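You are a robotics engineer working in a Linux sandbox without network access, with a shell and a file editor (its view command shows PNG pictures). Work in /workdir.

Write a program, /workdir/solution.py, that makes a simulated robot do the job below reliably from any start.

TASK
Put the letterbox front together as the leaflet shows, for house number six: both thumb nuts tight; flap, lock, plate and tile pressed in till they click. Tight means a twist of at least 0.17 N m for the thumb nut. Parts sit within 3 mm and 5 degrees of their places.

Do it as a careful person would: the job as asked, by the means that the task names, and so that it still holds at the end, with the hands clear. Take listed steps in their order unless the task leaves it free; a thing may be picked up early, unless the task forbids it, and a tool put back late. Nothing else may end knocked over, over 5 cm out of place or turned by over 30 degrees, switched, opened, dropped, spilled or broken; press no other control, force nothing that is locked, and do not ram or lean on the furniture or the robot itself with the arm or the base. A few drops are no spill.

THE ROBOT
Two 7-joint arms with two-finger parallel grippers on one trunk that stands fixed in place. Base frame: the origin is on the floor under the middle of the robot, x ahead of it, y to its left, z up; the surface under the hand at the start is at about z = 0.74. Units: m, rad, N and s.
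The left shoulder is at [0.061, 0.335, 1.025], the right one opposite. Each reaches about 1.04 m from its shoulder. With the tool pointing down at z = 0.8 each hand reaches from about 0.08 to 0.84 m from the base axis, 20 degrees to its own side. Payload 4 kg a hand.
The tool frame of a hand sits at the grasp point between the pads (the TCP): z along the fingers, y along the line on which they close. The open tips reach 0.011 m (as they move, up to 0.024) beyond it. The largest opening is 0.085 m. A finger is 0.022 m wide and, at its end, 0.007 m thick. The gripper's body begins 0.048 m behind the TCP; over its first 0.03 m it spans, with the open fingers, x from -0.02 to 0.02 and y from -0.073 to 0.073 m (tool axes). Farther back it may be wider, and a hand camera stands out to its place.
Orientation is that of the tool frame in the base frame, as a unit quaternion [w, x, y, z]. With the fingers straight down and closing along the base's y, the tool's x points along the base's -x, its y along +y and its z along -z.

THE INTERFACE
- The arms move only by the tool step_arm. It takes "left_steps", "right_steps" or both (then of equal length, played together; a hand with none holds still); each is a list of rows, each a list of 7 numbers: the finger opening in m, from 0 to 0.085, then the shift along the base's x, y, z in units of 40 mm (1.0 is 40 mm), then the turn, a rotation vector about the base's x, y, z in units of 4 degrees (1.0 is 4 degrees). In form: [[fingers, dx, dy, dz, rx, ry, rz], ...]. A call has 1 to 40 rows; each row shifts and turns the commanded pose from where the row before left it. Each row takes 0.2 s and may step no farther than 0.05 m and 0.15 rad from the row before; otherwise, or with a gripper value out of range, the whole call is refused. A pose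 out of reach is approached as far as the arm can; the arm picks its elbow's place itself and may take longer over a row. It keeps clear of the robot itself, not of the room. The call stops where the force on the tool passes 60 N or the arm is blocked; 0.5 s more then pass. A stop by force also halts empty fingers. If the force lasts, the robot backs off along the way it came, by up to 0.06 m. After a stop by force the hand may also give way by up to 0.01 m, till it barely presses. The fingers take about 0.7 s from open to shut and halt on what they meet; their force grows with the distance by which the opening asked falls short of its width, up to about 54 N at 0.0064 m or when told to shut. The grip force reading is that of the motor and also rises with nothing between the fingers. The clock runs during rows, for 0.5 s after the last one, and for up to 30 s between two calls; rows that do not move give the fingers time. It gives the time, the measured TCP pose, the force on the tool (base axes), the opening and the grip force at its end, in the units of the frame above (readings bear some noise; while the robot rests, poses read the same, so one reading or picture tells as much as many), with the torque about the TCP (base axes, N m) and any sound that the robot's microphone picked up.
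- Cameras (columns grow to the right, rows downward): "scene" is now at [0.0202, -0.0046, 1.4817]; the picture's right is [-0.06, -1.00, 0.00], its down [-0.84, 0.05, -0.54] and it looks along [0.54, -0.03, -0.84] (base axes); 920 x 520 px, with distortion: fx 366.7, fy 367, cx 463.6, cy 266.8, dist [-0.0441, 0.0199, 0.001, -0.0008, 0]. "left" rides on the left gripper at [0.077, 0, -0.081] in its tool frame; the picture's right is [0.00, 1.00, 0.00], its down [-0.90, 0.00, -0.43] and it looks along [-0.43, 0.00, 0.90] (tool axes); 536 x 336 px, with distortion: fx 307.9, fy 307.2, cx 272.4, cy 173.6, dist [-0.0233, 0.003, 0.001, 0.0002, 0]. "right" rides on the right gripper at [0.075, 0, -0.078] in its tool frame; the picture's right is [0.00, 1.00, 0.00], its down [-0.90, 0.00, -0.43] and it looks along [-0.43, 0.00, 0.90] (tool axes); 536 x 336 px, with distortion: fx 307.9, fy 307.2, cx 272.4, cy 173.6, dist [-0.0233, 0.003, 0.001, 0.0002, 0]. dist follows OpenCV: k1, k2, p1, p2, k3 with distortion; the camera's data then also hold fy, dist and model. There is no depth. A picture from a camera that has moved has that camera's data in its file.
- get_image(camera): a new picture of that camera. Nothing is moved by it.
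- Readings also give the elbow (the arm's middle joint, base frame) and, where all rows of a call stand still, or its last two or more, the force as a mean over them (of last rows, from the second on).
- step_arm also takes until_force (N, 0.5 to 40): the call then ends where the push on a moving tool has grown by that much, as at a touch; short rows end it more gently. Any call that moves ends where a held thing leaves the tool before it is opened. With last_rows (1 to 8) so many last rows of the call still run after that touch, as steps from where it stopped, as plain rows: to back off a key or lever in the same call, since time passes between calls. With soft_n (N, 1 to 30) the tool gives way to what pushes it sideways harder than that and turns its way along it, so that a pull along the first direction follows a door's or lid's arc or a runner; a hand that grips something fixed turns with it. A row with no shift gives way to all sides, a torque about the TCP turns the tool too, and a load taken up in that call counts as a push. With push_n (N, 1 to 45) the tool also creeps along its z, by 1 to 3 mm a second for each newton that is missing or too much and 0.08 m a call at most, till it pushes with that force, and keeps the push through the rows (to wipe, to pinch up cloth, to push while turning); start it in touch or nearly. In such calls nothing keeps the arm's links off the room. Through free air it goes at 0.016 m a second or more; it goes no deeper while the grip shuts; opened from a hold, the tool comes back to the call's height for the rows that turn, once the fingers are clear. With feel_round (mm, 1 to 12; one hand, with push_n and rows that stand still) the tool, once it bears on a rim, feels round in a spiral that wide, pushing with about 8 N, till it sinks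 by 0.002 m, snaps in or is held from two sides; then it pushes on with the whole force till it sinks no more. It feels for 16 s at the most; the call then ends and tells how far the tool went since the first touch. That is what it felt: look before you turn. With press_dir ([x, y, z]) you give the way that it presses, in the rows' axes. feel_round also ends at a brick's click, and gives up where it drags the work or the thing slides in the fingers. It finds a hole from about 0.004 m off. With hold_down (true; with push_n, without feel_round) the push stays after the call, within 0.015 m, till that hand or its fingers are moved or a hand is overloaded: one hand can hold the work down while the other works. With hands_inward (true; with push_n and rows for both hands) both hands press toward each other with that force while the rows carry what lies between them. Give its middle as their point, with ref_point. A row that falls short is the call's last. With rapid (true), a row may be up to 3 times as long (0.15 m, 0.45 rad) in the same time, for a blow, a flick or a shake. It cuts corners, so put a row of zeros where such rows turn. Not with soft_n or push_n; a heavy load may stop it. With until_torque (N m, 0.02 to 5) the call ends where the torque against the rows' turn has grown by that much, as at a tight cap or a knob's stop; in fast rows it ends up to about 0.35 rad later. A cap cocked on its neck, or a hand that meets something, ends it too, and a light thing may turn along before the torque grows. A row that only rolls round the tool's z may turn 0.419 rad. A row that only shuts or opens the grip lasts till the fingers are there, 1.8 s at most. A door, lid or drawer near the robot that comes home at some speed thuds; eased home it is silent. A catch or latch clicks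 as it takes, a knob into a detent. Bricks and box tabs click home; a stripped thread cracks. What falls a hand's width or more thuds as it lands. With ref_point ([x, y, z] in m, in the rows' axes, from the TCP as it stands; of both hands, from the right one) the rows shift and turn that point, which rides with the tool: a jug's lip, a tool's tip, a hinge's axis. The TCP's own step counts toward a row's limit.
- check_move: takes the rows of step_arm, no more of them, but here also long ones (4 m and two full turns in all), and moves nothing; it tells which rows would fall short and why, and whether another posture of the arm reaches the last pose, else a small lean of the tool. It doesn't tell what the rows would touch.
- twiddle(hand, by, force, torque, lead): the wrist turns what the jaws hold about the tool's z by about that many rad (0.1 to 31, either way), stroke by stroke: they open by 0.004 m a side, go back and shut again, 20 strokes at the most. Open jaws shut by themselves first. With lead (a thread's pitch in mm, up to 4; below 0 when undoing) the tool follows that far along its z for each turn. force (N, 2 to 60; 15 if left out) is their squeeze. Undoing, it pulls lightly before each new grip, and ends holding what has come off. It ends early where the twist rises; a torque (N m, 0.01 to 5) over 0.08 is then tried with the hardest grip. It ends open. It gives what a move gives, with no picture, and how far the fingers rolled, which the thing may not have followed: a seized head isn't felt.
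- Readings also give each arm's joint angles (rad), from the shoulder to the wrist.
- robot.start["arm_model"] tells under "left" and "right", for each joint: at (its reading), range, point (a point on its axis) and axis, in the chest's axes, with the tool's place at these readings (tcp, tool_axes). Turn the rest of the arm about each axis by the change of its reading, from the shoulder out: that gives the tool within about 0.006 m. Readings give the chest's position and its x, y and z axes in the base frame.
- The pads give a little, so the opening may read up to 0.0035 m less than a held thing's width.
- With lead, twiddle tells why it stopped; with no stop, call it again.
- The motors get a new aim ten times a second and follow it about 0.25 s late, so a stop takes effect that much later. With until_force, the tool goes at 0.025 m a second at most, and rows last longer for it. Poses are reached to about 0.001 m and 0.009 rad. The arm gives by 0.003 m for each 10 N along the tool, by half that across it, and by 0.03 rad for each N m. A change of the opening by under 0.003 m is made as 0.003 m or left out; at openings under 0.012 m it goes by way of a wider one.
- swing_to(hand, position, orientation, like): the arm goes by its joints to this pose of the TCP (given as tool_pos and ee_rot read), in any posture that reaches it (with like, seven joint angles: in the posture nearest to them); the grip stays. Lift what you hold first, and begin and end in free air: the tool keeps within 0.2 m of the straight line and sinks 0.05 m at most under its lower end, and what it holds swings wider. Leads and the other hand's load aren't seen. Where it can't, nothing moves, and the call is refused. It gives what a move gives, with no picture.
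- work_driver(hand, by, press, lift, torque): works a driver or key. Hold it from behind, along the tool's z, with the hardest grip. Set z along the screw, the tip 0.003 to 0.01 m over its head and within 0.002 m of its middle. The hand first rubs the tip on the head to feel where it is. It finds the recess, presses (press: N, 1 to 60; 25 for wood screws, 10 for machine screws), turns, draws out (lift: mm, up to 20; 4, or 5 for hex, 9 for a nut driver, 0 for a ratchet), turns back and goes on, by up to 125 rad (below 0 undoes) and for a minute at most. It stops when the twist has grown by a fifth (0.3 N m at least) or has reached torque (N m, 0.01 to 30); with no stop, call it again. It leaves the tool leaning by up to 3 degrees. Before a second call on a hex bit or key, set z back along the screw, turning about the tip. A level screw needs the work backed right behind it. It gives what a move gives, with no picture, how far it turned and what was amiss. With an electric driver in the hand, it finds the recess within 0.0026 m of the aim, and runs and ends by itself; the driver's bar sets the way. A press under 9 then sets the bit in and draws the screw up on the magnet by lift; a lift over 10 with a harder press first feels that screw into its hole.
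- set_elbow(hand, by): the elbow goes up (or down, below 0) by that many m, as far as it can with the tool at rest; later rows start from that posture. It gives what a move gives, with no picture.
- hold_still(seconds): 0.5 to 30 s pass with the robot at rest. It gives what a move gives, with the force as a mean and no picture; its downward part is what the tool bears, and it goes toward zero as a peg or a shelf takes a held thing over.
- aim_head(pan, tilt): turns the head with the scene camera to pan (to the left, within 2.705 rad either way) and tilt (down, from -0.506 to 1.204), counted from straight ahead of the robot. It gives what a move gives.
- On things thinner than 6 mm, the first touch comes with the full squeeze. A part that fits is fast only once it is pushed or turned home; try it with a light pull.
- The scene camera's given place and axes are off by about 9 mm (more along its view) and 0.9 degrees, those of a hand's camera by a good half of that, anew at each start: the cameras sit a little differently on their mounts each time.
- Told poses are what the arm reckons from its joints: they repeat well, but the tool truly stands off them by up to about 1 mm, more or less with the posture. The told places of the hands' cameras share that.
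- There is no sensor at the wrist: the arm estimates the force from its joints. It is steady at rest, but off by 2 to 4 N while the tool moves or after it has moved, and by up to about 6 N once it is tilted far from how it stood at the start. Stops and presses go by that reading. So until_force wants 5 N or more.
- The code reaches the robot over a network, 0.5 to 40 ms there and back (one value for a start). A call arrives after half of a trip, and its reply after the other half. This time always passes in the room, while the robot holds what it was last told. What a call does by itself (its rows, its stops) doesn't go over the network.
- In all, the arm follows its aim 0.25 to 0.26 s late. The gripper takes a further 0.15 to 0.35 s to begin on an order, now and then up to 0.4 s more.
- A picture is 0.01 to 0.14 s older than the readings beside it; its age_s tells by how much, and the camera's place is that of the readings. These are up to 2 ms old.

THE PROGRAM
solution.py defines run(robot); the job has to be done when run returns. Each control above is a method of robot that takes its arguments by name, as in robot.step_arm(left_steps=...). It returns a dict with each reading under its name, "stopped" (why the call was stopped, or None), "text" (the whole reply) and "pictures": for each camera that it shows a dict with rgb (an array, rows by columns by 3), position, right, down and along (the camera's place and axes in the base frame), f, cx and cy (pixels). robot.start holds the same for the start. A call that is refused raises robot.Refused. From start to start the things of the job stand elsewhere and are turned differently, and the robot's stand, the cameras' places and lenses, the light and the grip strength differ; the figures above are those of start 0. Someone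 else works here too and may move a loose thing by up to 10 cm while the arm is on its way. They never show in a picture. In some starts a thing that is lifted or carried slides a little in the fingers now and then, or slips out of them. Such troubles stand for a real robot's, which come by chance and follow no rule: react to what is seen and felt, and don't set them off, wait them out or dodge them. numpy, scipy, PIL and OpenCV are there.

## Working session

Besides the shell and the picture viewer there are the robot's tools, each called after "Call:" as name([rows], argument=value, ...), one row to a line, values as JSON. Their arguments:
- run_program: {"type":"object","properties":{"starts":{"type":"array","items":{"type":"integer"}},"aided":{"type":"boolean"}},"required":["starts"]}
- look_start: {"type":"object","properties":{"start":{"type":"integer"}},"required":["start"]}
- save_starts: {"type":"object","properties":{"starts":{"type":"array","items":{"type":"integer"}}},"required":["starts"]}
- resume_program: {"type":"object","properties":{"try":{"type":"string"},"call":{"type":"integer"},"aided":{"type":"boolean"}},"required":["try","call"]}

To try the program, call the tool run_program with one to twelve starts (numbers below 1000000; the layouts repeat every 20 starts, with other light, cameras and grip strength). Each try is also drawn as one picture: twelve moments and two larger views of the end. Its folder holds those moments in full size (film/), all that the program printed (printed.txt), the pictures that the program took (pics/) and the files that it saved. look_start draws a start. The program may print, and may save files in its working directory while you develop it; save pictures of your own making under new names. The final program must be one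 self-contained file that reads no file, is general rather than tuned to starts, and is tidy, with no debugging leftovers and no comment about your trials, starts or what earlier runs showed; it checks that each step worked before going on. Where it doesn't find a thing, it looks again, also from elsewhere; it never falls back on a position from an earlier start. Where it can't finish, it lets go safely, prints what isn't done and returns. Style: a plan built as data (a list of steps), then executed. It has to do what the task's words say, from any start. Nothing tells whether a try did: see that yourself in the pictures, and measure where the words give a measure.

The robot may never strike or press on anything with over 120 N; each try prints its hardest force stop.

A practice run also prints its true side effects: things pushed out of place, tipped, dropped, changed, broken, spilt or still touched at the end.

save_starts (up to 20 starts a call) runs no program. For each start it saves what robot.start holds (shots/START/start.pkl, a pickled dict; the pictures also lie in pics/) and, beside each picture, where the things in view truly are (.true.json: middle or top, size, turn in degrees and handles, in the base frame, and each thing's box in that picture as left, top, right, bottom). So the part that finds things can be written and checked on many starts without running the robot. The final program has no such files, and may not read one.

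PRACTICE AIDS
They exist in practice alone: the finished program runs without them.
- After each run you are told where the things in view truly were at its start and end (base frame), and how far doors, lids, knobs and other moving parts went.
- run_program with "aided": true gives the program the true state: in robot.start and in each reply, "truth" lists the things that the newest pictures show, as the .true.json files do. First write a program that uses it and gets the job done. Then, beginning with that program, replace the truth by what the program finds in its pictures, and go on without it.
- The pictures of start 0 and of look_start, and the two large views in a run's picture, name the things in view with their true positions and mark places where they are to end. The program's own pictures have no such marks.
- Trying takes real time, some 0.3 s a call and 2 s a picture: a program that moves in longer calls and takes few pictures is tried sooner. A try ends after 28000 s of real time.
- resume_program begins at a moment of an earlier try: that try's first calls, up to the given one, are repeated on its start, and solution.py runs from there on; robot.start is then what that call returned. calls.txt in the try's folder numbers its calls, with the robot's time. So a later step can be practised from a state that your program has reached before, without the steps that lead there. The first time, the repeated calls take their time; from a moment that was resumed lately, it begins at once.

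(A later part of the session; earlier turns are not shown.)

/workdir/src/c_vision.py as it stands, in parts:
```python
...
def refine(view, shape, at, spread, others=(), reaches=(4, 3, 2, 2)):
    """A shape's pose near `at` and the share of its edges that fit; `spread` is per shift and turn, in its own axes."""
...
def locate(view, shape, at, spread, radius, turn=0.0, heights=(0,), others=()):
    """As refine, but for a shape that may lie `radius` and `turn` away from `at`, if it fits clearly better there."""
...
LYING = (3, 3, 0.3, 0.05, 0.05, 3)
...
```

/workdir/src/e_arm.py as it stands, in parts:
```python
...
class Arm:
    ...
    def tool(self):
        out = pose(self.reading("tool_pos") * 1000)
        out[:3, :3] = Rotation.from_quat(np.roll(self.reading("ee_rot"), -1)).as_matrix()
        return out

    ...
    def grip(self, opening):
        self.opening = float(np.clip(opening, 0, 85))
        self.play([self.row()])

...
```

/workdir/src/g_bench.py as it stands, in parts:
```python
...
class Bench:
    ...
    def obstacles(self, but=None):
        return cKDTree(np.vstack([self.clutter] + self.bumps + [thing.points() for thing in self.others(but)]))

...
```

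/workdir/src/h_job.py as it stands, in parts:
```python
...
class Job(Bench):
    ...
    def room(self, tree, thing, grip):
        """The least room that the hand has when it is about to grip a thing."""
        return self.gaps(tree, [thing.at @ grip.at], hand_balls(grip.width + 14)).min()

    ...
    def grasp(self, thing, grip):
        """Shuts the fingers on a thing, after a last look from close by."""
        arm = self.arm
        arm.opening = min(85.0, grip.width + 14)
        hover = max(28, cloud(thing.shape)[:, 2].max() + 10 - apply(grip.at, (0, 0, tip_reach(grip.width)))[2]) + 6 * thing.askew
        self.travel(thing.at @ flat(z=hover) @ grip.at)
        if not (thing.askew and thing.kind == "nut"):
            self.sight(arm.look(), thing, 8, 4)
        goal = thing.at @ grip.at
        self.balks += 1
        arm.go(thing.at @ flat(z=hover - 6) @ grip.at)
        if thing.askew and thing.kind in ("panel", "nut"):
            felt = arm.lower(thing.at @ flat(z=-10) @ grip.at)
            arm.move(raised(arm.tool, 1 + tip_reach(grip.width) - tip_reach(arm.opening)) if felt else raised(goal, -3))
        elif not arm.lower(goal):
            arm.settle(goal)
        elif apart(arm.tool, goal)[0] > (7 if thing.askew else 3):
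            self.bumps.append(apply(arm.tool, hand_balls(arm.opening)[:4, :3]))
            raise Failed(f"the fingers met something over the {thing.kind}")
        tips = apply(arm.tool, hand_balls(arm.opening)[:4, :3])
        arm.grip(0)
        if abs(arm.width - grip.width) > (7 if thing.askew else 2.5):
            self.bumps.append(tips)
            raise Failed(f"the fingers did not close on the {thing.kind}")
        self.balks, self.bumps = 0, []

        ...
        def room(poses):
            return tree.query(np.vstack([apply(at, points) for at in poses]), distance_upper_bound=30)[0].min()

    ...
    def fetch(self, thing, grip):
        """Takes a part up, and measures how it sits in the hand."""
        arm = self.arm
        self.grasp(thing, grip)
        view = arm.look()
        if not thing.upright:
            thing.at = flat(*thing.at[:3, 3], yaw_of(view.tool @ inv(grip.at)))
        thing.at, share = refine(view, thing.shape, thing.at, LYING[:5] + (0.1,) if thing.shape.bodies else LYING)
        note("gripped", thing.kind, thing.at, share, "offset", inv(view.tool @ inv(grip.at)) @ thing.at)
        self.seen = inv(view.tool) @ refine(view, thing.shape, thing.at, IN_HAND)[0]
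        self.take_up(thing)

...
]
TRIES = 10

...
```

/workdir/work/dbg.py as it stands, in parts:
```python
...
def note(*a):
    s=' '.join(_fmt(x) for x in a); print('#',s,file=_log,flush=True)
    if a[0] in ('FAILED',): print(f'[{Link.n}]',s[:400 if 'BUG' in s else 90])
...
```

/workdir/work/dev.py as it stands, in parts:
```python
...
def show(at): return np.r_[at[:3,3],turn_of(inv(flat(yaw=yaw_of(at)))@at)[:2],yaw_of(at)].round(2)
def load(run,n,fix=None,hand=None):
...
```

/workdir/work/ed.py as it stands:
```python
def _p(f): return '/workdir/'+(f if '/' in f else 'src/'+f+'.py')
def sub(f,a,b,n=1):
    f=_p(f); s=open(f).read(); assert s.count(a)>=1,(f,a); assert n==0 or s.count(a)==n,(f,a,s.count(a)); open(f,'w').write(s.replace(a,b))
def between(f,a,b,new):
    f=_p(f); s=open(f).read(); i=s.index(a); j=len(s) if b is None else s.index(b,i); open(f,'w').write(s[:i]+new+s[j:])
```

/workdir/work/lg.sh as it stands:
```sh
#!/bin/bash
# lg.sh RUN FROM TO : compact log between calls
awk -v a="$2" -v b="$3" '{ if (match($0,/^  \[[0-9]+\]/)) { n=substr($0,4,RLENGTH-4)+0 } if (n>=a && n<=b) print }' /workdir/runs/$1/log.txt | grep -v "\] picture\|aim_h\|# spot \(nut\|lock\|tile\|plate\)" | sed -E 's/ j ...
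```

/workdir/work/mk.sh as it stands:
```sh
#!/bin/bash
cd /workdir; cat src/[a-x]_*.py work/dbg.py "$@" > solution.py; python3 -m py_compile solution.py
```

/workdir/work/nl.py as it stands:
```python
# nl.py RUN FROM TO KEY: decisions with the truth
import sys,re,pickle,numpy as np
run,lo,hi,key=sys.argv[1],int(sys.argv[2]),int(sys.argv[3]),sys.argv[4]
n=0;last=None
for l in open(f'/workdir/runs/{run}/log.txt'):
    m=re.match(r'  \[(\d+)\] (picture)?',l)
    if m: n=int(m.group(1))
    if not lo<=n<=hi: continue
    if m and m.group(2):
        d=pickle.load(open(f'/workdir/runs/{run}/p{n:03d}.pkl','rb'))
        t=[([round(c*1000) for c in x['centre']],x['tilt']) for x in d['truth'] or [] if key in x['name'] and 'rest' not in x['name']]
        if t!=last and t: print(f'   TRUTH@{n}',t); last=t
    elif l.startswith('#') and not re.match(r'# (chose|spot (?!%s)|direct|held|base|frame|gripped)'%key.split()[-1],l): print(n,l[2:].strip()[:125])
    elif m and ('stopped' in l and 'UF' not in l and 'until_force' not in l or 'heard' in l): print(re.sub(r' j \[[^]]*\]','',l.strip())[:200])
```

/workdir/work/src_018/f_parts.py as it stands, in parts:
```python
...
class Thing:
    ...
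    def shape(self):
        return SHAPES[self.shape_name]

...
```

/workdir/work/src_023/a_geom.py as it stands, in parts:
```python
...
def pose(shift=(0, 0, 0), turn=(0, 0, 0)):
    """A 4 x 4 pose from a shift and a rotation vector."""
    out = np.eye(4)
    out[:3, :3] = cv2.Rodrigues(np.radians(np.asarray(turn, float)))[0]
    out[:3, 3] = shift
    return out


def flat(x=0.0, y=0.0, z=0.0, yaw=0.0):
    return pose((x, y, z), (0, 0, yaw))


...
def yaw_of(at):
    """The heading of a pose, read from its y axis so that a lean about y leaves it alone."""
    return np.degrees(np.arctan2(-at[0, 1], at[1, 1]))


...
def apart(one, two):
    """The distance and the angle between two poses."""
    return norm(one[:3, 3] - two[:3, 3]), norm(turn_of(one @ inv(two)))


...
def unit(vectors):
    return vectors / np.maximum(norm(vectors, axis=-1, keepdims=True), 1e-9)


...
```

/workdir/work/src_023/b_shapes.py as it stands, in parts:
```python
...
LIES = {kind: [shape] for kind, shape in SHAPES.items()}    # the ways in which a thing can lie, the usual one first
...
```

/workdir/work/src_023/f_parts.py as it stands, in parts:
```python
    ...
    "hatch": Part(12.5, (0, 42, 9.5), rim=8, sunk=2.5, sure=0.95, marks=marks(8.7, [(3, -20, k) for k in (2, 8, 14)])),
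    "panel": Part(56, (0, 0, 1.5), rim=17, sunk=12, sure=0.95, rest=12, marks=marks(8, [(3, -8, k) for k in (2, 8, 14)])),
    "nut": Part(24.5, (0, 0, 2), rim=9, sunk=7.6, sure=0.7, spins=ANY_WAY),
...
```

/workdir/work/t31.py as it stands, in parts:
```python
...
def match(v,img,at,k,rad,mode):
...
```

View /workdir/work/a.png

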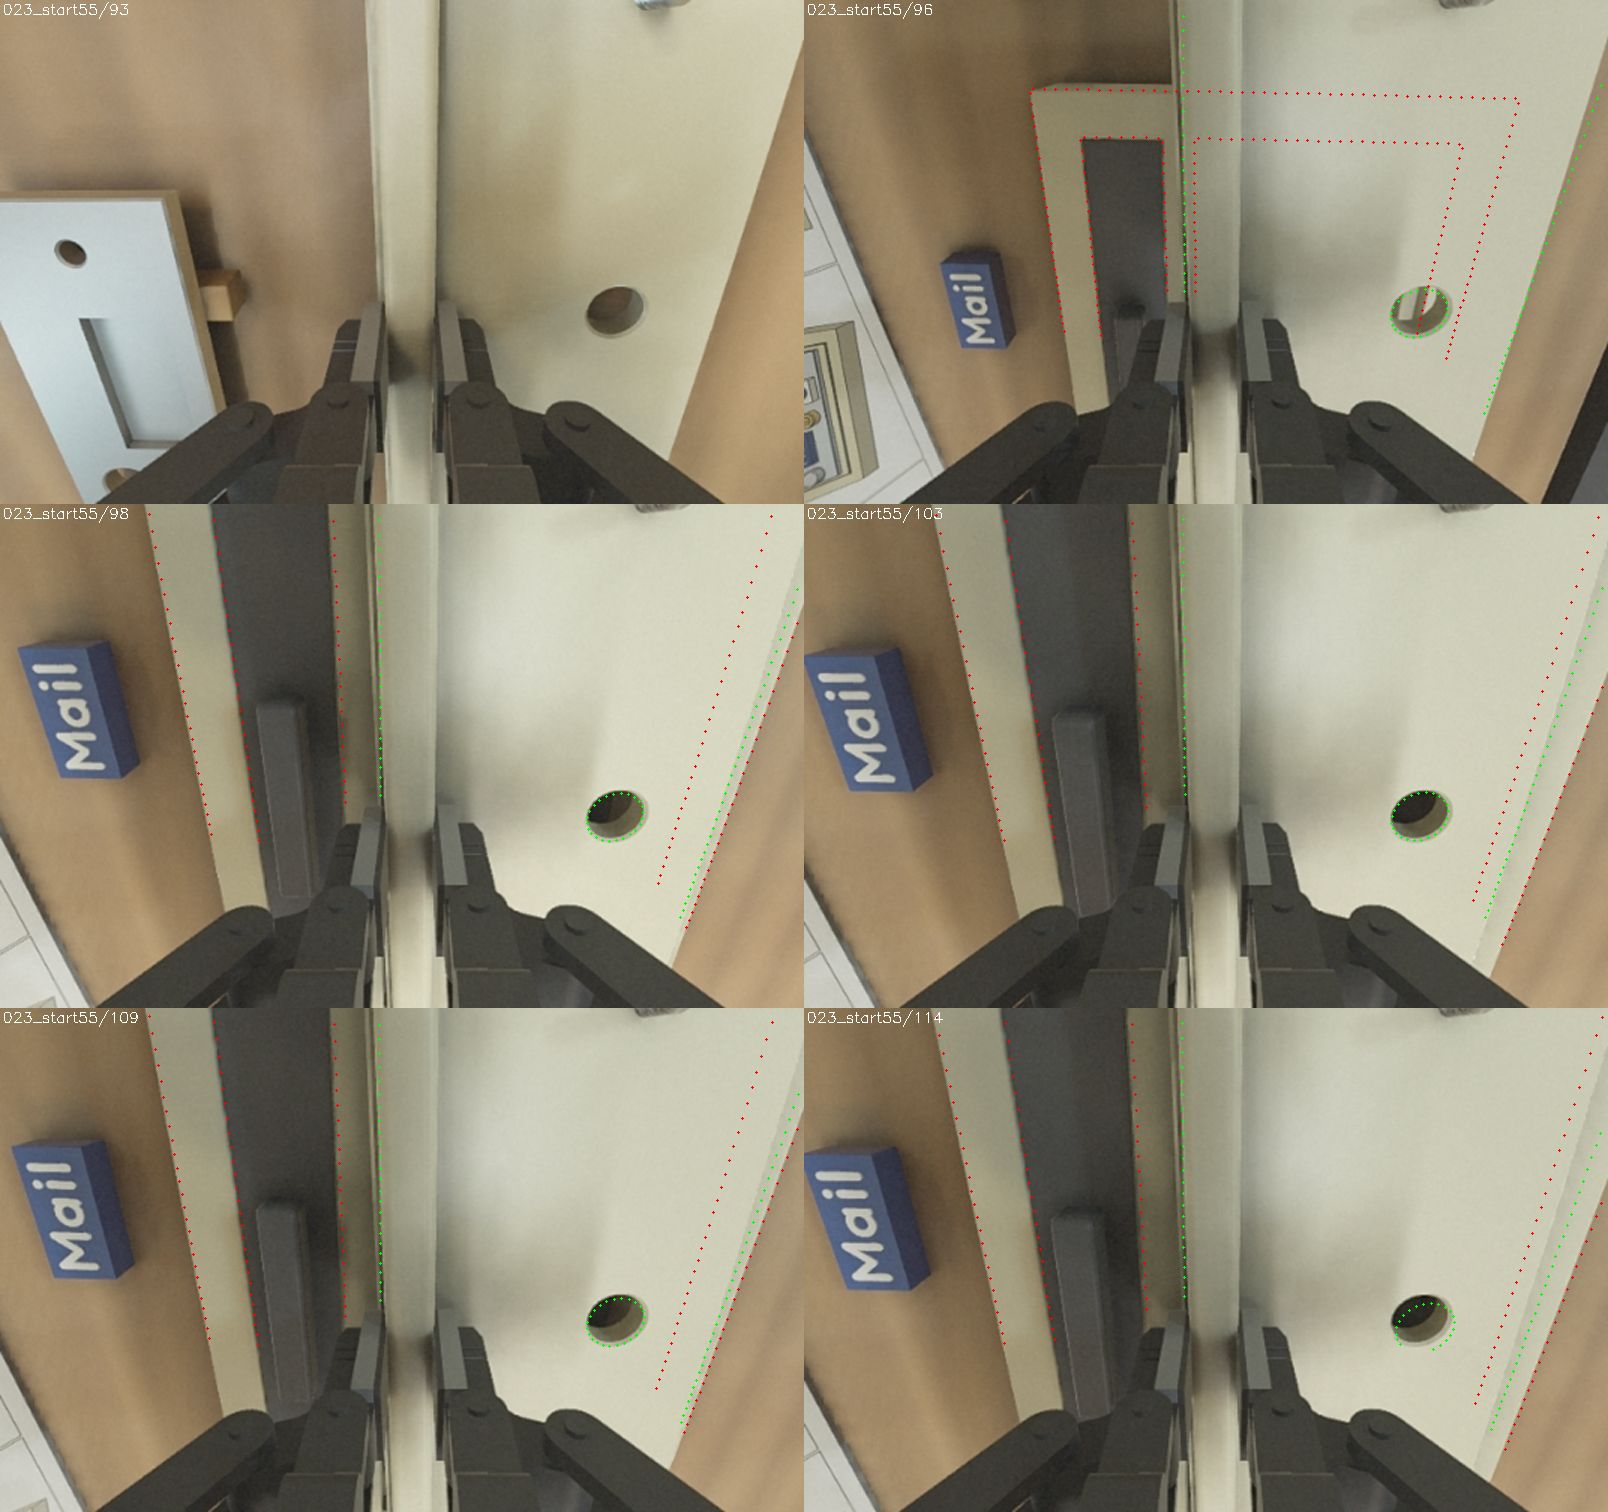

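```bash
cd /workdir; cat > work/t46.py <<'E'
import re,glob,numpy as np,collections
np.set_printoptions(precision=2,suppress=True,linewidth=200)
R=collections.defaultdict(list)
for f in sorted(glob.glob('/workdir/runs/0[12]*_start*/log.txt')):
    if f.split('/')[3][:3]<'016': continue
    cur=None
    for l in open(f):
        m=re.match(r'# gripped (\w+) \[.*?\] ([\d.]+) offset \[(.*?)\]',l)
        if m: cur=[f.split('/')[3],m.group(1),float(m.group(2)),*map(float,m.group(3).split()),None,None]; R[m.group(1)].append(cur)
        m=re.match(r'# landed ([-\d.]+)',l)
        if m and cur and cur[-2] is None: cur[-2]=float(m.group(1))
        m=re.match(r'# felt ([-\d.]+) \[(.*?)\]',l)
        if m and cur and cur[-1] is None: cur[-1]=m.group(2)
for k,rows in R.items():
    A=np.array([r[2:9] for r in rows]); print(k,len(A),'share',np.percentile(A[:,0],(5,25,50)),'x',np.percentile(A[:,1],(5,50,95)),'y',np.percentile(A[:,2],(5,25,50,75,95)),'yaw',np.percentile(A[:,6],(5,25,50,75,95)))
    L=np.array([r[-2] for r in rows if r[-2] is not None]); print('   landed',np.percentile(L,(5,25,50,75,90,95)),'felt',sum(r[-1] is not None for r in rows),'of',len(L))
import sys
for r in R[sys.argv[1]]:
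    if r[-1] or abs(r[8])>0.6 or r[2]<0.6: print(r)
E
python3 work/t46.py hatch | cut -c1-200
```

```text
flap 73 share [0.75 0.88 0.91] x [-1.6  -0.3   0.84] y [-0.68 -0.2   0.    0.3   0.84] yaw [-0.5 -0.2 -0.1  0.2  0.5]
   landed [1.18 1.48 1.68 4.17 7.58 7.83] felt 17 of 62
hatch 80 share [0.71 0.99 1.  ] x [-1.1  0.   1.4] y [-1.   -0.3   0.2   0.4   0.91] yaw [-0.52 -0.3   0.    0.2   0.5 ]
   landed [0.84 5.04 7.25 7.68 8.41 8.55] felt 56 of 64
panel 74 share [0.73 0.77 0.81] x [-1.   -0.05  0.93] y [-0.7  -0.3   0.1   0.3   0.87] yaw [-0.3  -0.2   0.    0.1   0.33]
   landed [ 1.24  1.61  7.87  9.17 17.32 17.57] felt 13 of 57
nut 143 share [0.42 0.56 0.64] x [-0.7   0.1   1.09] y [-1.09 -0.4   0.    0.4   0.9 ] yaw [-0.4  -0.1   0.    0.15  0.3 ]
   landed [5.8  6.6  6.88 7.22 8.98 9.08] felt 19 of 94
lock 54 share [0.4  0.73 0.82] x [-1.8 -0.5  1.1] y [-1.04 -0.5  -0.2   0.08  0.5 ] yaw [0. 0. 0. 0. 0.]
   landed [ 6.29  7.69 10.27 11.58 12.59 16.84] felt 4 of 44
plate 44 share [0.77 0.82 0.87] x [-1.09 -0.1   0.6 ] y [-0.3  -0.1   0.1   0.33  0.79] yaw [-0.8  -0.23 -0.1   0.12  0.6 ]
   landed [1.1  1.24 1.64 3.58 3.83 3.9 ] felt 18 of 40
tile 41 share [0.69 0.74 0.74] x [-0.7  0.2  1. ] y [-0.6 -0.3  0.   0.1  0.4] yaw [-0.5 -0.3  0.   0.2  0.7]
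   landed [1.22 1.48 1.73 3.31 3.92 4.31] felt 12 of 37
['016_start20', 'hatch', 0.99, 0.7, -1.6, -0.7, -0.1, -0.1, 0.3, 7.75, '1.0 -1.4 4.9 -1.6 -1.1 0.2']
['016_start20', 'hatch', 0.8, 1.4, -0.9, 0.1, -0.2, 0.2, -0.3, 8.33, '-1.2 -1.9 1.1 -1.0 -0.4 -0.3']
['017_start30', 'hatch', 1.0, 0.7, 0.4, -0.0, 0.1, 0.1, 0.0, 10.81, '-0.2 -0.3 4.2 -0.5 0.2 -0.2']
['017_start41', 'hatch', 1.0, 0.0, -0.5, -0.5, -0.0, 0.2, 0.1, 7.64, '1.4 0.0 0.7 -0.2 0.5 -0.2']
['018_start42', 'hatch', 0.87, 0.4, -1.0, -0.8, 0.2, 0.3, 0.3, 7.5, '-0.6 -2.6 -0.4 -0.2 -0.2 -0.1']
['018_start44', 'hatch', 1.0, 1.3, -0.3, 0.1, -0.4, -0.2, -0.1, 5.34, '0.4 -3.3 0.8 -0.5 -0.4 0.2']
['018_start45', 'hatch', 1.0, -1.1, 0.7, 0.4, -0.1, 0.1, -0.3, 7.8, '-1.4 -2.4 1.0 -0.4 -0.0 0.0']
['018_start47', 'hatch', 1.0, -0.7, -0.8, 0.4, -0.3, 0.3, -0.4, 8.56, '0.8 -2.5 1.2 -0.7 0.1 0.0']
['018_start48', 'hatch', 0.48, -1.3, -1.7, -0.8, 0.1, -0.0, 0.5, 7.45, '0.3 -3.2 -0.1 -0.3 1.0 0.8']
['018_start49', 'hatch', 1.0, -0.3, -0.1, 0.2, 0.0, 0.0, 0.3, 8.26, '-0.3 -1.3 0.9 -0.4 0.3 -0.1']
['018_start51', 'hatch', 1.0, -0.1, 0.2, -0.8, 0.2, -0.1, 0.1, 5.72, '1.7 3.3 2.4 -3.1 0.8 -0.4']
['018_start52', 'hatch', 1.0, -0.1, 0.8, 0.5, -0.1, -0.0, -0.3, 6.47, '3.1 -2.2 0.5 0.6 -0.2 -0.1']
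['018_start53', 'hatch', 1.0, -0.0, 0.3, 0.0, -0.4, 0.4, 0.0, 5.07, '-3.2 3.1 0.4 -0.5 0.3 -0.6']
['018_start54', 'hatch', 1.0, 0.1, -0.2, 0.2, 0.0, 0.5, 0.1, 5.24, '-1.7 -3.4 0.3 0.2 -0.3 -0.4']
['018_start66', 'hatch', 1.0, 1.4, 0.5, -0.3, 0.3, -0.1, -0.3, 7.51, '1.8 0.6 0.4 -0.2 -1.3 -0.2']
['019_start43', 'hatch', 1.0, 0.1, 0.4, -0.7, -0.0, 0.0, -0.3, 5.2, '0.5 -0.5 0.5 0.2 3.5 -0.5']
['019_start48', 'hatch', 1.0, -1.2, -0.3, -0.1, 0.0, 0.1, -0.4, 7.42, '2.6 -1.6 0.7 -0.7 0.3 -0.1']
['019_start49', 'hatch', 1.0, 0.1, -0.0, -0.0, 0.0, -0.1, 0.2, 8.08, '-0.8 -2.6 0.1 -0.5 0.3 -0.4']
['019_start56', 'hatch', 1.0, 0.3, 0.5, -0.1, -0.2, -0.2, -0.2, 3.92, '4.9 0.4 -0.8 -0.4 -0.3 -2.3']
['019_start58', 'hatch', 1.0, 0.9, 0.5, 0.1, 0.1, 0.0, 0.0, 4.68, '-3.6 -5.2 1.0 -0.3 1.5 -0.9']
['019_start59', 'hatch', 0.99, 0.2, -0.4, 0.3, -0.1, -0.1, -0.2, 8.5, '2.7 -5.2 3.1 -1.6 -0.2 -0.9']
['019_start66', 'hatch', 1.0, 2.7, 0.5, -0.3, 0.3, -0.0, -0.2, 4.94, '3.0 1.4 0.3 0.0 -1.3 -0.5']
['020_start44', 'hatch', 1.0, 1.1, -0.3, -0.4, 0.1, 0.3, -0.2, 6.33, '-0.9 -1.4 3.8 -3.6 0.0 0.3']
['020_start49', 'hatch', 1.0, 0.2, -0.0, 0.0, -0.1, -0.0, 0.3, 7.82, '-0.9 -1.4 0.3 -0.3 0.2 -0.4']
['020_start50', 'hatch', 0.93, -0.4, 0.2, -0.1, -0.2, -0.3, -0.3, 4.68, '-2.1 -6.2 0.7 -0.2 -0.1 -0.2']
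['020_start52', 'hatch', 1.0, -0.3, 0.6, 0.3, -0.3, -0.1, -0.2, 6.64, '2.4 -2.2 3.8 -4.1 -0.0 -0.2']
['020_start53', 'hatch', 1.0, -0.4, 0.3, -0.0, -0.0, 0.2, 0.1, 7.34, '0.5 -1.2 0.4 -0.3 0.5 0.2']
['020_start55', 'hatch', 1.0, 1.2, 1.4, -0.1, 0.1, 0.1, 0.5, 7.5, '-2.7 -0.5 0.8 -0.2 0.8 -0.1']
['020_start56', 'hatch', 1.0, 0.5, 0.5, -0.1, -0.3, -0.2, -0.1, 6.71, '-0.7 -3.3 1.6 -1.4 -0.9 -1.4']
['020_start57', 'hatch', 1.0, -0.6, 0.6, -0.8, -0.1, 0.2, 0.1, 7.51, '1.1 -0.5 0.9 -0.4 -0.7 -0.3']
['020_start59', 'hatch', 0.99, -0.1, -0.3, 0.3, -0.1, -0.1, -0.1, 8.1, '0.1 -1.6 1.4 -0.4 0.4 0.0']
['021_start40', 'hatch', 1.0, 0.8, 0.3, -0.4, -0.2, 0.1, 0.1, 7.75, '1.7 -0.9 0.9 -0.6 0.0 0.3']
['021_start41', 'hatch', 1.0, -0.3, -0.6, -0.5, 0.1, 0.2, 0.1, 4.46, '2.9 1.1 -0.1 1.2 -1.2 0.2']
['021_start42', 'hatch', 0.89, -0.7, -0.8, -0.3, -0.0, 0.1, 0.2, 6.49, '-1.5 -1.9 -0.5 -0.2 0.0 -0.2']
['021_start43', 'hatch', 0.95, -0.1, 0.2, -0.6, -0.1, -0.0, -0.2, 7.65, '0.3 -1.2 1.0 -0.2 0.1 0.1']
['021_start45', 'hatch', 0.84, -0.7, 0.2, -0.0, -0.0, -0.3, -1.0, None, None]
['021_start45', 'hatch', 1.0, 0.1, 0.4, 0.8, -0.2, 0.1, -0.0, 8.14, '-1.2 -1.2 1.2 -0.2 0.5 0.1']
['021_start46', 'hatch', 0.91, -0.7, 0.2, 0.3, -0.1, 0.3, 0.3, 7.16, '-0.4 -1.0 0.3 -0.1 -0.2 -0.1']
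['021_start47', 'hatch', 1.0, 0.4, -0.8, 0.1, -0.4, -0.2, -0.3, 9.05, '-0.2 -2.7 5.0 -4.8 0.3 0.3']
['021_start48', 'hatch', 1.0, -0.8, -1.0, -0.4, 0.0, -0.3, 0.0, 6.61, '-0.6 -2.0 -0.3 -0.3 -0.3 0.4']
['021_start51', 'hatch', 1.0, 0.1, 0.2, -0.3, 0.3, -0.1, 0.0, 7.42, '1.7 0.9 -0.1 0.2 0.5 -0.1']
['022_start41', 'hatch', 1.0, 1.1, -0.5, 0.2, -0.1, -0.2, 0.3, 6.75, '-0.6 -0.5 0.3 -0.1 -0.0 0.0']
['022_start42', 'hatch', 0.7, 0.4, -0.1, 0.4, 0.2, 0.0, -0.4, 7.58, '-0.1 -1.9 0.9 -0.3 0.0 -0.7']
['022_start43', 'hatch', 1.0, -0.8, 0.2, -0.2, -0.3, 0.1, -0.1, 6.64, '-0.3 -3.1 0.4 -0.6 0.1 -0.3']
['022_start44', 'hatch', 1.0, 1.8, -0.1, -1.0, 0.2, -0.2, -0.1, 5.61, '-1.7 -0.2 2.8 -3.1 0.2 1.1']
['022_start45', 'hatch', 0.49, -0.4, 0.2, -0.4, -0.1, -0.0, -1.0, 8.76, '1.5 -0.5 3.4 0.9 -1.2 -0.6']
['022_start46', 'hatch', 0.9, -0.2, 0.3, 0.3, 0.1, 0.2, 0.1, 7.35, '0.6 -1.3 0.4 -0.2 -0.3 -0.1']
['022_start47', 'hatch', 1.0, -1.7, -0.6, 0.3, 0.1, 0.2, -0.5, 7.61, '0.8 -0.9 0.8 -0.1 0.1 0.0']
['022_start48', 'hatch', 0.71, -1.4, -1.1, -0.9, 0.1, 0.0, -1.1, None, None]
['022_start49', 'hatch', 1.0, 0.8, 0.0, 0.1, 0.0, 0.2, 0.3, 8.45, '-0.2 -1.2 0.6 -0.3 0.1 -0.1']
['022_start49', 'hatch', 0.99, -0.3, 0.1, -0.1, 0.3, -0.1, 0.5, 7.39, '1.8 0.2 0.4 -0.0 -0.4 -0.1']
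['023_start50', 'hatch', 1.0, -0.7, 0.1, -0.3, -0.2, -0.0, -0.3, 7.65, '-0.8 -1.3 1.0 -0.7 -0.7 0.1']
['023_start51', 'hatch', 1.0, -0.6, 0.2, 0.2, 0.0, 0.4, 0.1, 4.04, '0.0 1.1 0.2 -0.1 -1.9 -0.4']
['023_start53', 'hatch', 1.0, -0.0, 0.4, -0.1, -0.0, 0.2, -0.0, 4.68, '-3.6 -1.1 0.4 -0.3 0.1 -1.1']
['023_start54', 'hatch', 1.0, 0.9, -0.3, -0.0, -0.1, -0.3, 0.4, 4.12, '1.4 -2.9 0.4 -0.5 -1.4 -0.8']
['023_start55', 'hatch', 0.54, 2.1, 1.1, -0.7, 0.2, 0.0, -1.2, 8.44, '-1.4 -4.6 4.4 -4.9 -0.2 -2.2']
['023_start56', 'hatch', 1.0, -0.2, 0.6, 0.0, -0.2, 0.3, -0.4, 7.16, '0.8 -1.6 1.1 -1.1 0.1 0.0']
['023_start57', 'hatch', 1.0, -0.3, 0.4, -0.9, -0.1, -0.2, 0.5, 7.46, '1.0 -0.9 1.0 -0.3 -0.1 0.3']
```

```bash
cd /workdir; bash work/lg.sh 023_start55 243 249 170;  bash work/lg.sh 023_start55 276 282 170; bash work/lg.sh 023_start55 355 362 170; grep -h -A1 "^# gripped panel" runs/0{17,18,19,20,21,22,23}_*/log.txt >/dev/null; python3 - <<'E'
import re,glob
out=[]
for f in sorted(glob.glob('/workdir/runs/0[12]*_start*/log.txt')):
    if f.split('/')[3][:3]<'017': continue
    step=None;g=None
    for l in open(f):
        if l.startswith('# STEP'): step=l[7:].strip()
        m=re.match(r'# gripped panel \[\S+ \S+ (\S+)',l)
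        if m: g=float(m.group(1))
        m=re.match(r'# (landed|felt) ([-\d.]+)',l)
        if m and step=='panel': out.append(f"{m.group(1)[0]}{'R' if g>748 else 'T'}{float(m.group(2)):.1f}")
print(' '.join(out))
E
```

```text
[243] 503.5 l  [347.6 69.7 832.8 0.1 1.6 88.5] F [1.1, 1.7, 0.5] w 70.4 
# sight panel [348.9 27.4 779.8 0.9 -1.9 -91.4] 0.86 8
[245] 504.4 l  [350.2 68.8 827.0 -1.0 1.9 88.6] F [1.1, 1.0, 1.1] w 70.4 
[246] 507.2 l UF [349.8 68.2 802.4 -1.2 2.0 88.6] F [-1.1, 1.0, 2.4] w 70.4 ["stopped in row 11 (left hand): touch
[247] 508.1 l  [349.8 68.1 806.8 -1.0 2.1 88.6] F [-0.8, 2.0, 0.6] w 70.4 
[248] 509.8 l  [347.9 67.4 809.8 -0.6 1.9 88.9] F [-5.1, 1.2, 8.1] w 0.0 
# FAILED panel the fingers did not close on the panel 
[249] 511.4 l  [348.3 67.3 810.3 -0.5 1.9 88.9] F [0.4, 1.9, 1.6] w 10.0 
[276] 620.2 l  [343.6 26.4 829.2 -0.3 1.6 88.5] F [0.0, 0.8, 0.4] w 70.4 
# sight panel [347.8 25.3 779.6 1.7 -2.0 -91.3] 0.85 8
[278] 621.2 l  [343.5 26.0 825.0 -1.7 1.8 88.4] F [-0.2, -0.1, 0.7] w 70.4 
[279] 624.1 l UF [345.0 25.3 796.5 -1.5 1.8 88.6] F [0.4, 2.3, 2.0] w 70.4 ["stopped in row 12 (left hand): touch
[280] 625.0 l  [344.4 25.5 800.9 -1.6 1.8 88.6] F [0.5, 1.5, -1.3] w 70.4 
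[281] 626.6 l  [344.9 25.7 801.3 -1.7 1.8 88.4] F [-1.0, 1.0, -0.8] w 56.0 
[282] 627.8 l  [344.5 24.8 831.5 -1.6 1.8 88.6] F [0.2, 1.3, -0.9] w 36.8 ['stopped in row 3 (left hand): the held thing left the tool; the commanded pose is now the meas
# FAILED panel the left hand did not get clear: stopped in row 3 (left hand): the held thing left the tool; the commanded pose is now the measured one 
[355] 869.2 l  [345.8 30.7 826.4 0.5 -0.3 88.7] F [0.4, 0.3, 0.4] w 70.0 
# sight panel [347.6 28.3 776.2 0.5 -0.1 -91.4] 0.83 8
[357] 870.2 l  [346.2 30.0 821.1 -0.1 0.1 88.6] F [1.6, 2.6, 2.4] w 70.0 
[358] 873.2 l UF [345.6 30.9 792.2 -0.1 0.1 88.7] F [0.1, 1.3, 2.6] w 70.0 ["stopped in row 12 (left hand): touch
[359] 874.1 l  [346.3 30.3 797.1 -0.0 0.2 88.5] F [-1.7, -0.1, 1.4] w 69.6 
[360] 875.9 l  [346.2 30.1 797.8 -0.1 0.1 88.5] F [1.8, 0.2, 3.7] w 56.0 
[361] 877.0 l  [346.5 30.2 826.8 -0.2 0.1 88.5] F [0.3, -0.6, -1.4] w 56.0 
[362] 882.3 l  [479.5 319.6 790.8 0.1 -0.1 105.1] F [0.0, 0.6, -1.8] w 56.0 
lR2.0 lR17.4 fR1.1 lR1.8 lR1.1 lR1.5 lR1.4 lR1.4 lR1.3 lR1.9 lR2.3 lR1.3 lR1.2 lR2.2 lR16.2 fR-0.2 lR1.6 lR1.8 lR1.6 lR14.4 fR1.0 lR17.3 fR8.3 lR18.0 fR7.7 lR9.2 lR14.9 fR8.8 lR7.6 lR8.4 lR17.6 fR10.4 lR16.8 fR9.9 lT1.2 lR8.4 lR8.9 lR8.8 lR16.9 fR8.2 lT1.5 lT1.9 lT1.6 lR8.2 lR8.0 lR7.5 lR8.7 lR12.9 fR9.0 lT1.4 lR7.9 lR8.6 lT1.7 lR7.8 lR8.4 lT17.6 fT0.6 lR8.4 lR7.2 lR7.8 lR8.2 lR8.8 lR11.9 lT1.2 lR7.9 lR18.0 fR9.6
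```

```bash
cd /workdir; cat > work/t47.py <<'E'
exec(open('/workdir/work/dev.py').read())
import re,collections
R=collections.defaultdict(list)
for f in sorted(glob.glob('/workdir/runs/02*_start*/log.txt')):
    r=f.split('/')[3]; n=None
    for l in open(f):
        m=re.match(r'  \[(\d+)\] picture',l)
        if m: n=int(m.group(1))
        m=re.match(r'# gripped (\w+) \[(.*?)\] ([\d.]+) offset \[(.*?)\]',l)
        if not m: continue
        k=m.group(1); a=list(map(float,m.group(2).split())); o=list(map(float,m.group(4).split()))
        v=load(r,n); w=v.state['wanted']; shape=LIES[k][w[2]]; pre=w[1]
        ideal=flat(*a[:3],a[5])@inv(flat(*o[:3],o[5]))
        ideal=flat(*ideal[:2,3],pre[2,3],yaw_of(ideal))
        if k in('nut','lock'): continue
        # keep the place along the pads, take the rest from the fingers
        along=unit(v.tool[:3,0]*(1,1,0))
        start=pose(along*(along@(pre[:3,3]-ideal[:3,3])))@ideal
        at0,s0=refine(v,shape,pre,LYING); at1,s1=refine(v,shape,start,LYING); at2,s2=locate(v,shape,start,LYING,3,1)
        R[k].append((s0,s1,s2))
        if max(apart(at0,at1)[0],apart(at2,at1)[0])>0.5 or abs(s0-s1)>0.1: print(r,n,k,'pre',show(inv(ideal)@pre)[[0,1,5]],'|',*[f'{s:.2f} {show(inv(ideal)@at)[[0,1,2,5]]}' for at,s in((at0,s0),(at1,s1),(at2,s2))])
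for k,x in R.items(): print(k,len(x),np.mean(x,0),np.min(x,0))
E
python3 work/t47.py | cut -c1-200
```

```text
020_start49 37 flap pre [-0.48 -0.5  -0.33] | 0.90 [-0.01 -0.31  0.06  0.45] 0.89 [-0.92 -0.32  0.07  0.43] 0.89 [-0.92 -0.32  0.07  0.43]
020_start49 104 panel pre [-0.35  0.77 -0.34] | 0.50 [-0.26  0.24  0.2  -0.48] 0.77 [-0.12 -0.43  0.    0.4 ] 0.77 [-0.12 -0.41  0.01  0.43]
020_start52 38 flap pre [-0.15  0.6  -0.08] | 0.90 [-0.63  0.55  0.1  -0.04] 0.90 [-0.64  0.54  0.1  -0.05] 0.98 [-1.98  0.52  0.15 -0.11]
020_start53 399 tile pre [ 0.44 -0.84  0.09] | 0.66 [ 0.74 -0.15 -0.17  0.07] 0.74 [0.07 0.16 0.28 0.15] 0.74 [0.07 0.16 0.28 0.15]
020_start55 95 hatch pre [0.75 0.43 0.13] | 1.00 [1.23 1.42 0.03 0.54] 0.39 [ 1.75  0.74 -0.09 -1.14] 1.00 [1.22 1.43 0.04 0.54]
021_start40 38 flap pre [-0.85 -1.03  0.02] | 0.87 [-0.16 -0.15  0.13  0.02] 0.88 [-0.16 -0.14  0.14  0.05] 0.91 [-1.8   0.11  0.14  0.35]
021_start40 91 flap pre [ 0.12 -1.37  0.21] | 0.91 [-0.03 -0.4   0.07  0.35] 0.86 [-0.05 -0.6   0.11 -0.23] 0.89 [-1.19 -0.59  0.12 -0.22]
021_start40 129 hatch pre [0.81 0.7  0.2 ] | 0.85 [ 0.45 -0.12  0.12  0.13] 0.99 [ 0.31 -0.33 -0.12  0.1 ] 0.99 [ 0.31 -0.33 -0.12  0.1 ]
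021_start41 42 flap pre [ 0.1   0.06 -0.02] | 0.73 [-0.27 -0.37  0.1  -0.01] 0.73 [-0.28 -0.37  0.1  -0.01] 0.81 [-1.44 -0.13  0.14 -0.59]
021_start45 71 hatch pre [-0.22 -0.21 -0.13] | 0.81 [-0.72  0.18 -0.15 -0.98] 1.00 [-0.77  0.55  0.25 -0.16] 1.00 [-0.77  0.55  0.25 -0.16]
021_start48 39 flap pre [ 0.06 -1.87  0.2 ] | 0.38 [ 0.75 -2.42  0.01 -1.74] 0.86 [ 0.73 -0.58  0.18 -0.16] 0.91 [-1.24 -0.57  0.19 -0.15]
021_start48 79 hatch pre [-0.7  -1.04 -0.33] | 1.00 [-0.8  -1.   -0.21  0.08] 1.00 [-1.01 -0.45  0.35 -0.32] 1.00 [-1.01 -0.45  0.35 -0.32]
021_start58 40 flap pre [-0.18 -0.04 -0.12] | 0.92 [-0.59 -0.12  0.17 -0.17] 0.92 [-0.58 -0.13  0.17 -0.17] 0.95 [-1.63 -0.16  0.16 -0.23]
022_start41 39 flap pre [ 0.77 -0.18  0.03] | 0.73 [ 0.47 -0.43  0.11  0.06] 0.74 [ 0.47 -0.42  0.11  0.05] 0.84 [-0.69 -0.17  0.14 -0.57]
022_start42 196 hatch pre [ 0.24 -0.38 -0.06] | 0.70 [ 0.42 -0.12 -0.14 -0.38] 0.89 [ 0.07 -0.22 -0.31  0.27] 0.90 [ 0.09 -0.22 -0.3   0.27]
022_start43 58 flap pre [-0.74 -0.2  -0.2 ] | 0.92 [-0.91 -0.02  0.04 -0.27] 0.92 [-0.91 -0.02  0.04 -0.27] 1.00 [-1.88 -0.01  0.05 -0.27]
022_start45 120 hatch pre [-0.35 -0.73 -0.3 ] | 0.49 [-0.34  0.18 -0.14 -1.01] 0.76 [-0.46  0.68  0.13 -0.27] 1.00 [-3.51  0.68  0.12 -0.26]
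022_start46 85 flap pre [-0.04 -0.58 -0.12] | 0.95 [-0.89  0.16  0.06 -0.04] 0.92 [ 0.11  0.14  0.05 -0.05] 0.98 [-1.3   0.16  0.07 -0.03]
022_start48 37 flap pre [ 0.42 -1.36  0.11] | 0.96 [ 0.93 -0.65  0.2  -0.28] 0.92 [ 0.93 -0.63  0.2  -0.26] 0.94 [-1.06 -0.64  0.21 -0.31]
022_start48 75 hatch pre [-1.83 -0.45  0.01] | 0.67 [-1.41 -1.07  0.08 -1.16] 0.66 [-1.42 -1.06  0.09 -1.16] 1.00 [-1.88 -1.15  0.29 -0.24]
022_start48 490 tile pre [ 0.35 -0.26 -0.12] | 0.62 [-0.31 -0.35 -0.21  0.25] 0.64 [-0.29  0.46 -0.23  0.38] 0.64 [-0.29  0.46 -0.23  0.38]
023_start50 37 flap pre [-0.09 -0.64 -0.02] | 0.93 [ 0.12 -0.24  0.14 -0.42] 0.91 [ 0.09 -0.22  0.13 -0.45] 0.95 [-1.29 -0.22  0.17 -0.41]
023_start52 73 hatch pre [-0.52  0.21 -0.47] | 1.00 [-0.37  0.92  0.11 -0.54] 0.74 [-0.38  0.56 -0.17 -0.03] 1.00 [-0.37  0.91  0.11 -0.54]
023_start55 93 hatch pre [ 0.87  0.13 -0.53] | 0.47 [ 1.93  0.99 -0.07 -1.07] 0.46 [ 1.97  1.   -0.08 -1.07] 0.99 [1.56 1.44 0.16 0.6 ]
023_start55 156 hatch pre [0.6  0.48 0.03] | 1.00 [1.07 1.36 0.28 0.57] 0.48 [ 1.42  1.17 -0.09 -1.09] 1.00 [1.11 1.35 0.28 0.58]
023_start57 1403 tile pre [-0.29 -1.3  -0.09] | 0.88 [ 0.15 -0.86 -0.24  0.19] 0.87 [ 0.16 -0.3  -0.26  0.17] 0.89 [ 0.15 -0.87 -0.25  0.19]
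flap 48 [0.89 0.89 0.91] [0.38 0.73 0.8 ]
hatch 56 [0.95 0.94 0.99] [0.47 0.39 0.87]
panel 48 [0.8  0.8  0.81] [0.5  0.72 0.72]
plate 29 [0.88 0.87 0.88] [0.77 0.76 0.78]
tile 28 [0.78 0.78 0.79] [0.62 0.64 0.64]
```

```bash
cd /workdir; sed -i 's/at1,s1=refine(v,shape,start,LYING); at2,s2=locate(v,shape,start,LYING,3,1)/at1,s1=locate(v,shape,pre,LYING,2,1.5); at2,s2=locate(v,shape,start,LYING,1.5,1.5)/; s/if max(apart(at0,at1)\[0\],apart(at2,at1)\[0\])>0.5 or abs(s0-s1)>0.1/if max(apart(at0,at1)[0],apart(at2,at1)[0])>0.9 or abs(s0-s1)>0.1/' work/t47.py; python3 work/t47.py | cut -c1-200
```

```text
020_start49 37 flap pre [-0.48 -0.5  -0.33] | 0.90 [-0.01 -0.31  0.06  0.45] 0.90 [-0.01 -0.31  0.06  0.45] 0.89 [-0.92 -0.32  0.07  0.43]
020_start49 104 panel pre [-0.35  0.77 -0.34] | 0.50 [-0.26  0.24  0.2  -0.48] 0.77 [-0.11 -0.41  0.    0.43] 0.77 [-0.12 -0.41  0.01  0.43]
020_start52 38 flap pre [-0.15  0.6  -0.08] | 0.90 [-0.63  0.55  0.1  -0.04] 0.90 [-0.63  0.55  0.1  -0.04] 0.98 [-1.95  0.53  0.13 -0.1 ]
021_start40 129 hatch pre [0.81 0.7  0.2 ] | 0.85 [ 0.45 -0.12  0.12  0.13] 0.98 [ 0.31 -0.34 -0.13  0.09] 0.99 [ 0.31 -0.33 -0.12  0.1 ]
021_start41 42 flap pre [ 0.1   0.06 -0.02] | 0.73 [-0.27 -0.37  0.1  -0.01] 0.81 [-1.44 -0.13  0.14 -0.58] 0.82 [-1.43 -0.13  0.15 -0.59]
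021_start45 40 flap pre [ 0.51 -0.06 -0.27] | 0.83 [ 0.16 -0.19  0.11 -0.3 ] 0.85 [ 1.13 -0.16  0.17 -0.23] 0.81 [ 0.17 -0.18  0.12 -0.29]
021_start45 71 hatch pre [-0.22 -0.21 -0.13] | 0.81 [-0.72  0.18 -0.15 -0.98] 1.00 [-0.79  0.55  0.25 -0.17] 1.00 [-0.77  0.55  0.25 -0.16]
021_start48 39 flap pre [ 0.06 -1.87  0.2 ] | 0.38 [ 0.75 -2.42  0.01 -1.74] 0.92 [-1.24 -0.57  0.19 -0.15] 0.91 [ 0.74 -0.57  0.17 -0.16]
022_start40 37 flap pre [-0.34 -0.99  0.19] | 0.88 [-0.24 -0.24  0.08  0.16] 0.93 [-2.15 -0.21  0.13  0.24] 0.86 [-0.23  0.08  0.07  0.45]
022_start41 39 flap pre [ 0.77 -0.18  0.03] | 0.73 [ 0.47 -0.43  0.11  0.06] 0.73 [ 0.47 -0.43  0.11  0.06] 0.84 [-0.68 -0.2   0.15 -0.55]
022_start43 58 flap pre [-0.74 -0.2  -0.2 ] | 0.92 [-0.91 -0.02  0.04 -0.27] 1.00 [-1.87 -0.01  0.05 -0.27] 1.00 [-1.88 -0.01  0.05 -0.27]
022_start45 120 hatch pre [-0.35 -0.73 -0.3 ] | 0.49 [-0.34  0.18 -0.14 -1.01] 1.00 [-3.5   0.68  0.11 -0.26] 1.00 [-3.47  0.68  0.12 -0.26]
022_start46 85 flap pre [-0.04 -0.58 -0.12] | 0.95 [-0.89  0.16  0.06 -0.04] 0.96 [ 0.68  0.15  0.03 -0.03] 0.98 [-1.3   0.16  0.07 -0.03]
022_start48 75 hatch pre [-1.83 -0.45  0.01] | 0.67 [-1.41 -1.07  0.08 -1.16] 1.00 [-1.87 -1.19  0.27 -0.28] 1.00 [-1.88 -1.18  0.27 -0.27]
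023_start55 93 hatch pre [ 0.87  0.13 -0.53] | 0.47 [ 1.93  0.99 -0.07 -1.07] 1.00 [1.61 1.44 0.16 0.59] 1.00 [1.61 1.44 0.16 0.59]
flap 48 [0.89 0.91 0.91] [0.38 0.73 0.8 ]
hatch 56 [0.95 0.98 0.99] [0.47 0.7  0.87]
panel 48 [0.8  0.81 0.81] [0.5  0.72 0.72]
plate 29 [0.88 0.88 0.88] [0.77 0.77 0.78]
tile 28 [0.78 0.79 0.79] [0.62 0.62 0.64]
```

```bash
cd /workdir/work; cat > e17.py <<'E'
from ed import *
between('h_job','''        if not thing.upright:
            thing.at = flat(*thing.at[:3, 3], yaw_of(view.tool''','''        note("gripped"''','''        centred, along = view.tool @ inv(grip.at), unit(view.tool[:2, 0])
        slid = along * (along @ (thing.at - centred)[:2, 3])
        start = flat(*centred[:2, 3] + slid, thing.at[2, 3], yaw_of(centred))
        if thing.shape.bodies:
            thing.at, share = refine(view, thing.shape, start, LYING[:5] + (0.1,))
        else:
            thing.at, share = locate(view, thing.shape, start, LYING, 2, 1.5)
''')
sub('f_parts','rim=17, sunk=12,','rim=17, sunk=10,')
sub('h_job','TRIES = 10','TRIES = 12')
sub('h_job','arm.opening = min(85.0, grip.width + 14)\n        hover','arm.opening = min(85.0, grip.width + (14 if self.room(self.obstacles(thing), thing, grip) > 3 else 9))\n        hover')
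E
python3 e17.py; cd ..; bash work/mk.sh; python3 work/nl.py 023_start57 150 1300 nut | grep -v "recognise\|sight\|TRUTH" | cut -c1-150 | head -60
```

```text
152 spot nut [401.9 -221.6 740.0 0.0 0.0 -0.0] 0.58 True
152 spot nut [511.0 -183.0 740.0 0.0 0.0 -0.0] 0.93 False
155 reseat [-0.8 0.1 1.2 0.0 0.1 0.1] 0.85
177 landed 8.59 [0.4 -0.7 8.6 0.1 -0.3 -59.8]
179 felt 1.00 [4.4 5.0 1.0 -0.2 0.2 -61.5]
[180] 343.4 twidd r {'by': 20.0, 'force': 20, 'torque': 0.28, 'lead': 1.0} [399.4 -126.3 808.7 -0.1 -0.6 177.8] F [1.7, 0.7, -0.2] w 5.6 ['fingers rol
180 twiddled ['fingers rolled: 2.793', 'stopped: the grip shut on nothing'] 25.70
182 FAILED left nut the left nut is not on its stud
191 spot nut [401.1 -221.8 740.0 0.0 0.0 -0.0] 0.61 True
191 spot nut [691.0 -114.0 740.0 0.0 0.0 -0.0] 0.34 False
191 spot nut [691.0 -114.0 740.0 0.0 0.0 -0.0] 0.34 False
194 reseat [-0.8 -0.5 1.2 0.2 0.1 0.7] 0.86
242 sweep nut [388.0 -225.0 740.0 0.0 0.0 -0.0] 0.97
254 sweep nut [388.0 -228.0 740.0 0.0 0.0 -0.0] 0.92
268 sweep nut [859.0 279.0 740.0 0.0 0.0 -0.0] 0.53
279 sweep nut [478.0 72.0 740.0 0.0 0.0 -0.0] 0.44
288 FAILED left nut the fingers did not close on the nut
297 spot nut [401.1 -221.8 740.0 0.0 0.0 -0.0] 0.56 True
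297 spot nut [697.0 -93.0 740.0 0.0 0.0 -0.0] 0.34 False
297 spot nut [697.0 -93.0 740.0 0.0 0.0 -0.0] 0.34 False
300 reseat [-0.8 -0.5 1.2 0.1 0.1 0.7] 0.86
355 sweep nut [388.0 -228.0 740.0 0.0 0.0 -0.0] 0.97
364 sweep nut [391.0 -228.0 740.0 0.0 0.0 -0.0] 0.91
381 sweep nut [409.0 234.0 740.0 0.0 0.0 -0.0] 0.44
390 sweep nut [478.0 72.0 740.0 0.0 0.0 -0.0] 0.45
393 drag nut [12.5 21.7 0.0] 26.33 [728.9 309.2 764.3]
410 drag nut [12.5 21.7 0.0] 26.33 [731.8 309.8 764.3]
427 drag nut [12.5 21.7 0.0] 26.33 [735.6 304.5 764.3]
444 drag nut [12.5 21.7 0.0] 26.33 [738.7 304.1 764.3]
461 drag nut [12.5 21.7 0.0] 26.33 [740.5 298.7 764.3]
478 drag nut [12.5 21.7 0.0] 26.33 [745.8 299.7 764.3]
495 FAILED left nut no hand can take the nut to its place
504 spot nut [401.4 -221.6 740.0 0.0 0.0 -0.0] 0.60 True
504 spot nut [703.0 -108.0 740.0 0.0 0.0 -0.0] 0.33 False
504 spot nut [703.0 -108.0 740.0 0.0 0.0 -0.0] 0.33 False
507 reseat [-0.9 -0.4 1.3 -0.1 -0.0 0.6] 0.84
550 sweep nut [391.0 -228.0 740.0 0.0 0.0 -0.0] 0.98
565 sweep nut [388.0 -228.0 740.0 0.0 0.0 -0.0] 0.94
571 drag nut [-22.5 39.0 0.0] 25.00 [380.5 -225.9 764.3]
579 FAILED left nut no nut is to be seen
587 spot nut [401.2 -224.8 740.0 0.0 0.0 -0.0] 0.58 True
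587 spot nut [703.0 -108.0 740.0 0.0 0.0 -0.0] 0.33 False
587 spot nut [703.0 -108.0 740.0 0.0 0.0 -0.0] 0.33 False
590 reseat [-0.9 -0.4 1.2 -0.2 -0.0 0.6] 0.86
626 sweep nut [391.0 -234.0 740.0 0.0 0.0 -0.0] 0.99
638 sweep nut [391.0 -234.0 740.0 0.0 0.0 -0.0] 0.91
652 sweep nut [409.0 234.0 740.0 0.0 0.0 -0.0] 0.45
661 sweep nut [517.0 27.0 740.0 0.0 0.0 -0.0] 0.44
669 FAILED left nut the nut is not where it was
678 spot nut [401.3 -224.7 740.0 0.0 0.0 -0.0] 0.59 True
678 spot nut [703.0 -108.0 740.0 0.0 0.0 -0.0] 0.33 False
678 spot nut [703.0 -108.0 740.0 0.0 0.0 -0.0] 0.33 False
681 reseat [-0.9 -0.3 1.2 -0.3 -0.1 0.5] 0.84
727 sweep nut [391.0 -234.0 740.0 0.0 0.0 -0.0] 0.99
736 sweep nut [391.0 -234.0 740.0 0.0 0.0 -0.0] 0.92
750 sweep nut [412.0 231.0 740.0 0.0 0.0 -0.0] 0.43
759 sweep nut [517.0 27.0 740.0 0.0 0.0 -0.0] 0.45
762 drag nut [-70.0 0.0 0.0] 10.50 [504.1 610.3 764.3]
[764] 1035.1 step_ l  [504.4 611.0 842.3 0.3 -0.1 0.0] F [-2.1, -0.7, 7.3] w 0.0 ['stopped in row 29 (left hand): the force on the tool passed its lim
764 FAILED left nut the left hand did not get there: stopped in row 29 (left hand): the force on the tool passed its limit at 62 
```

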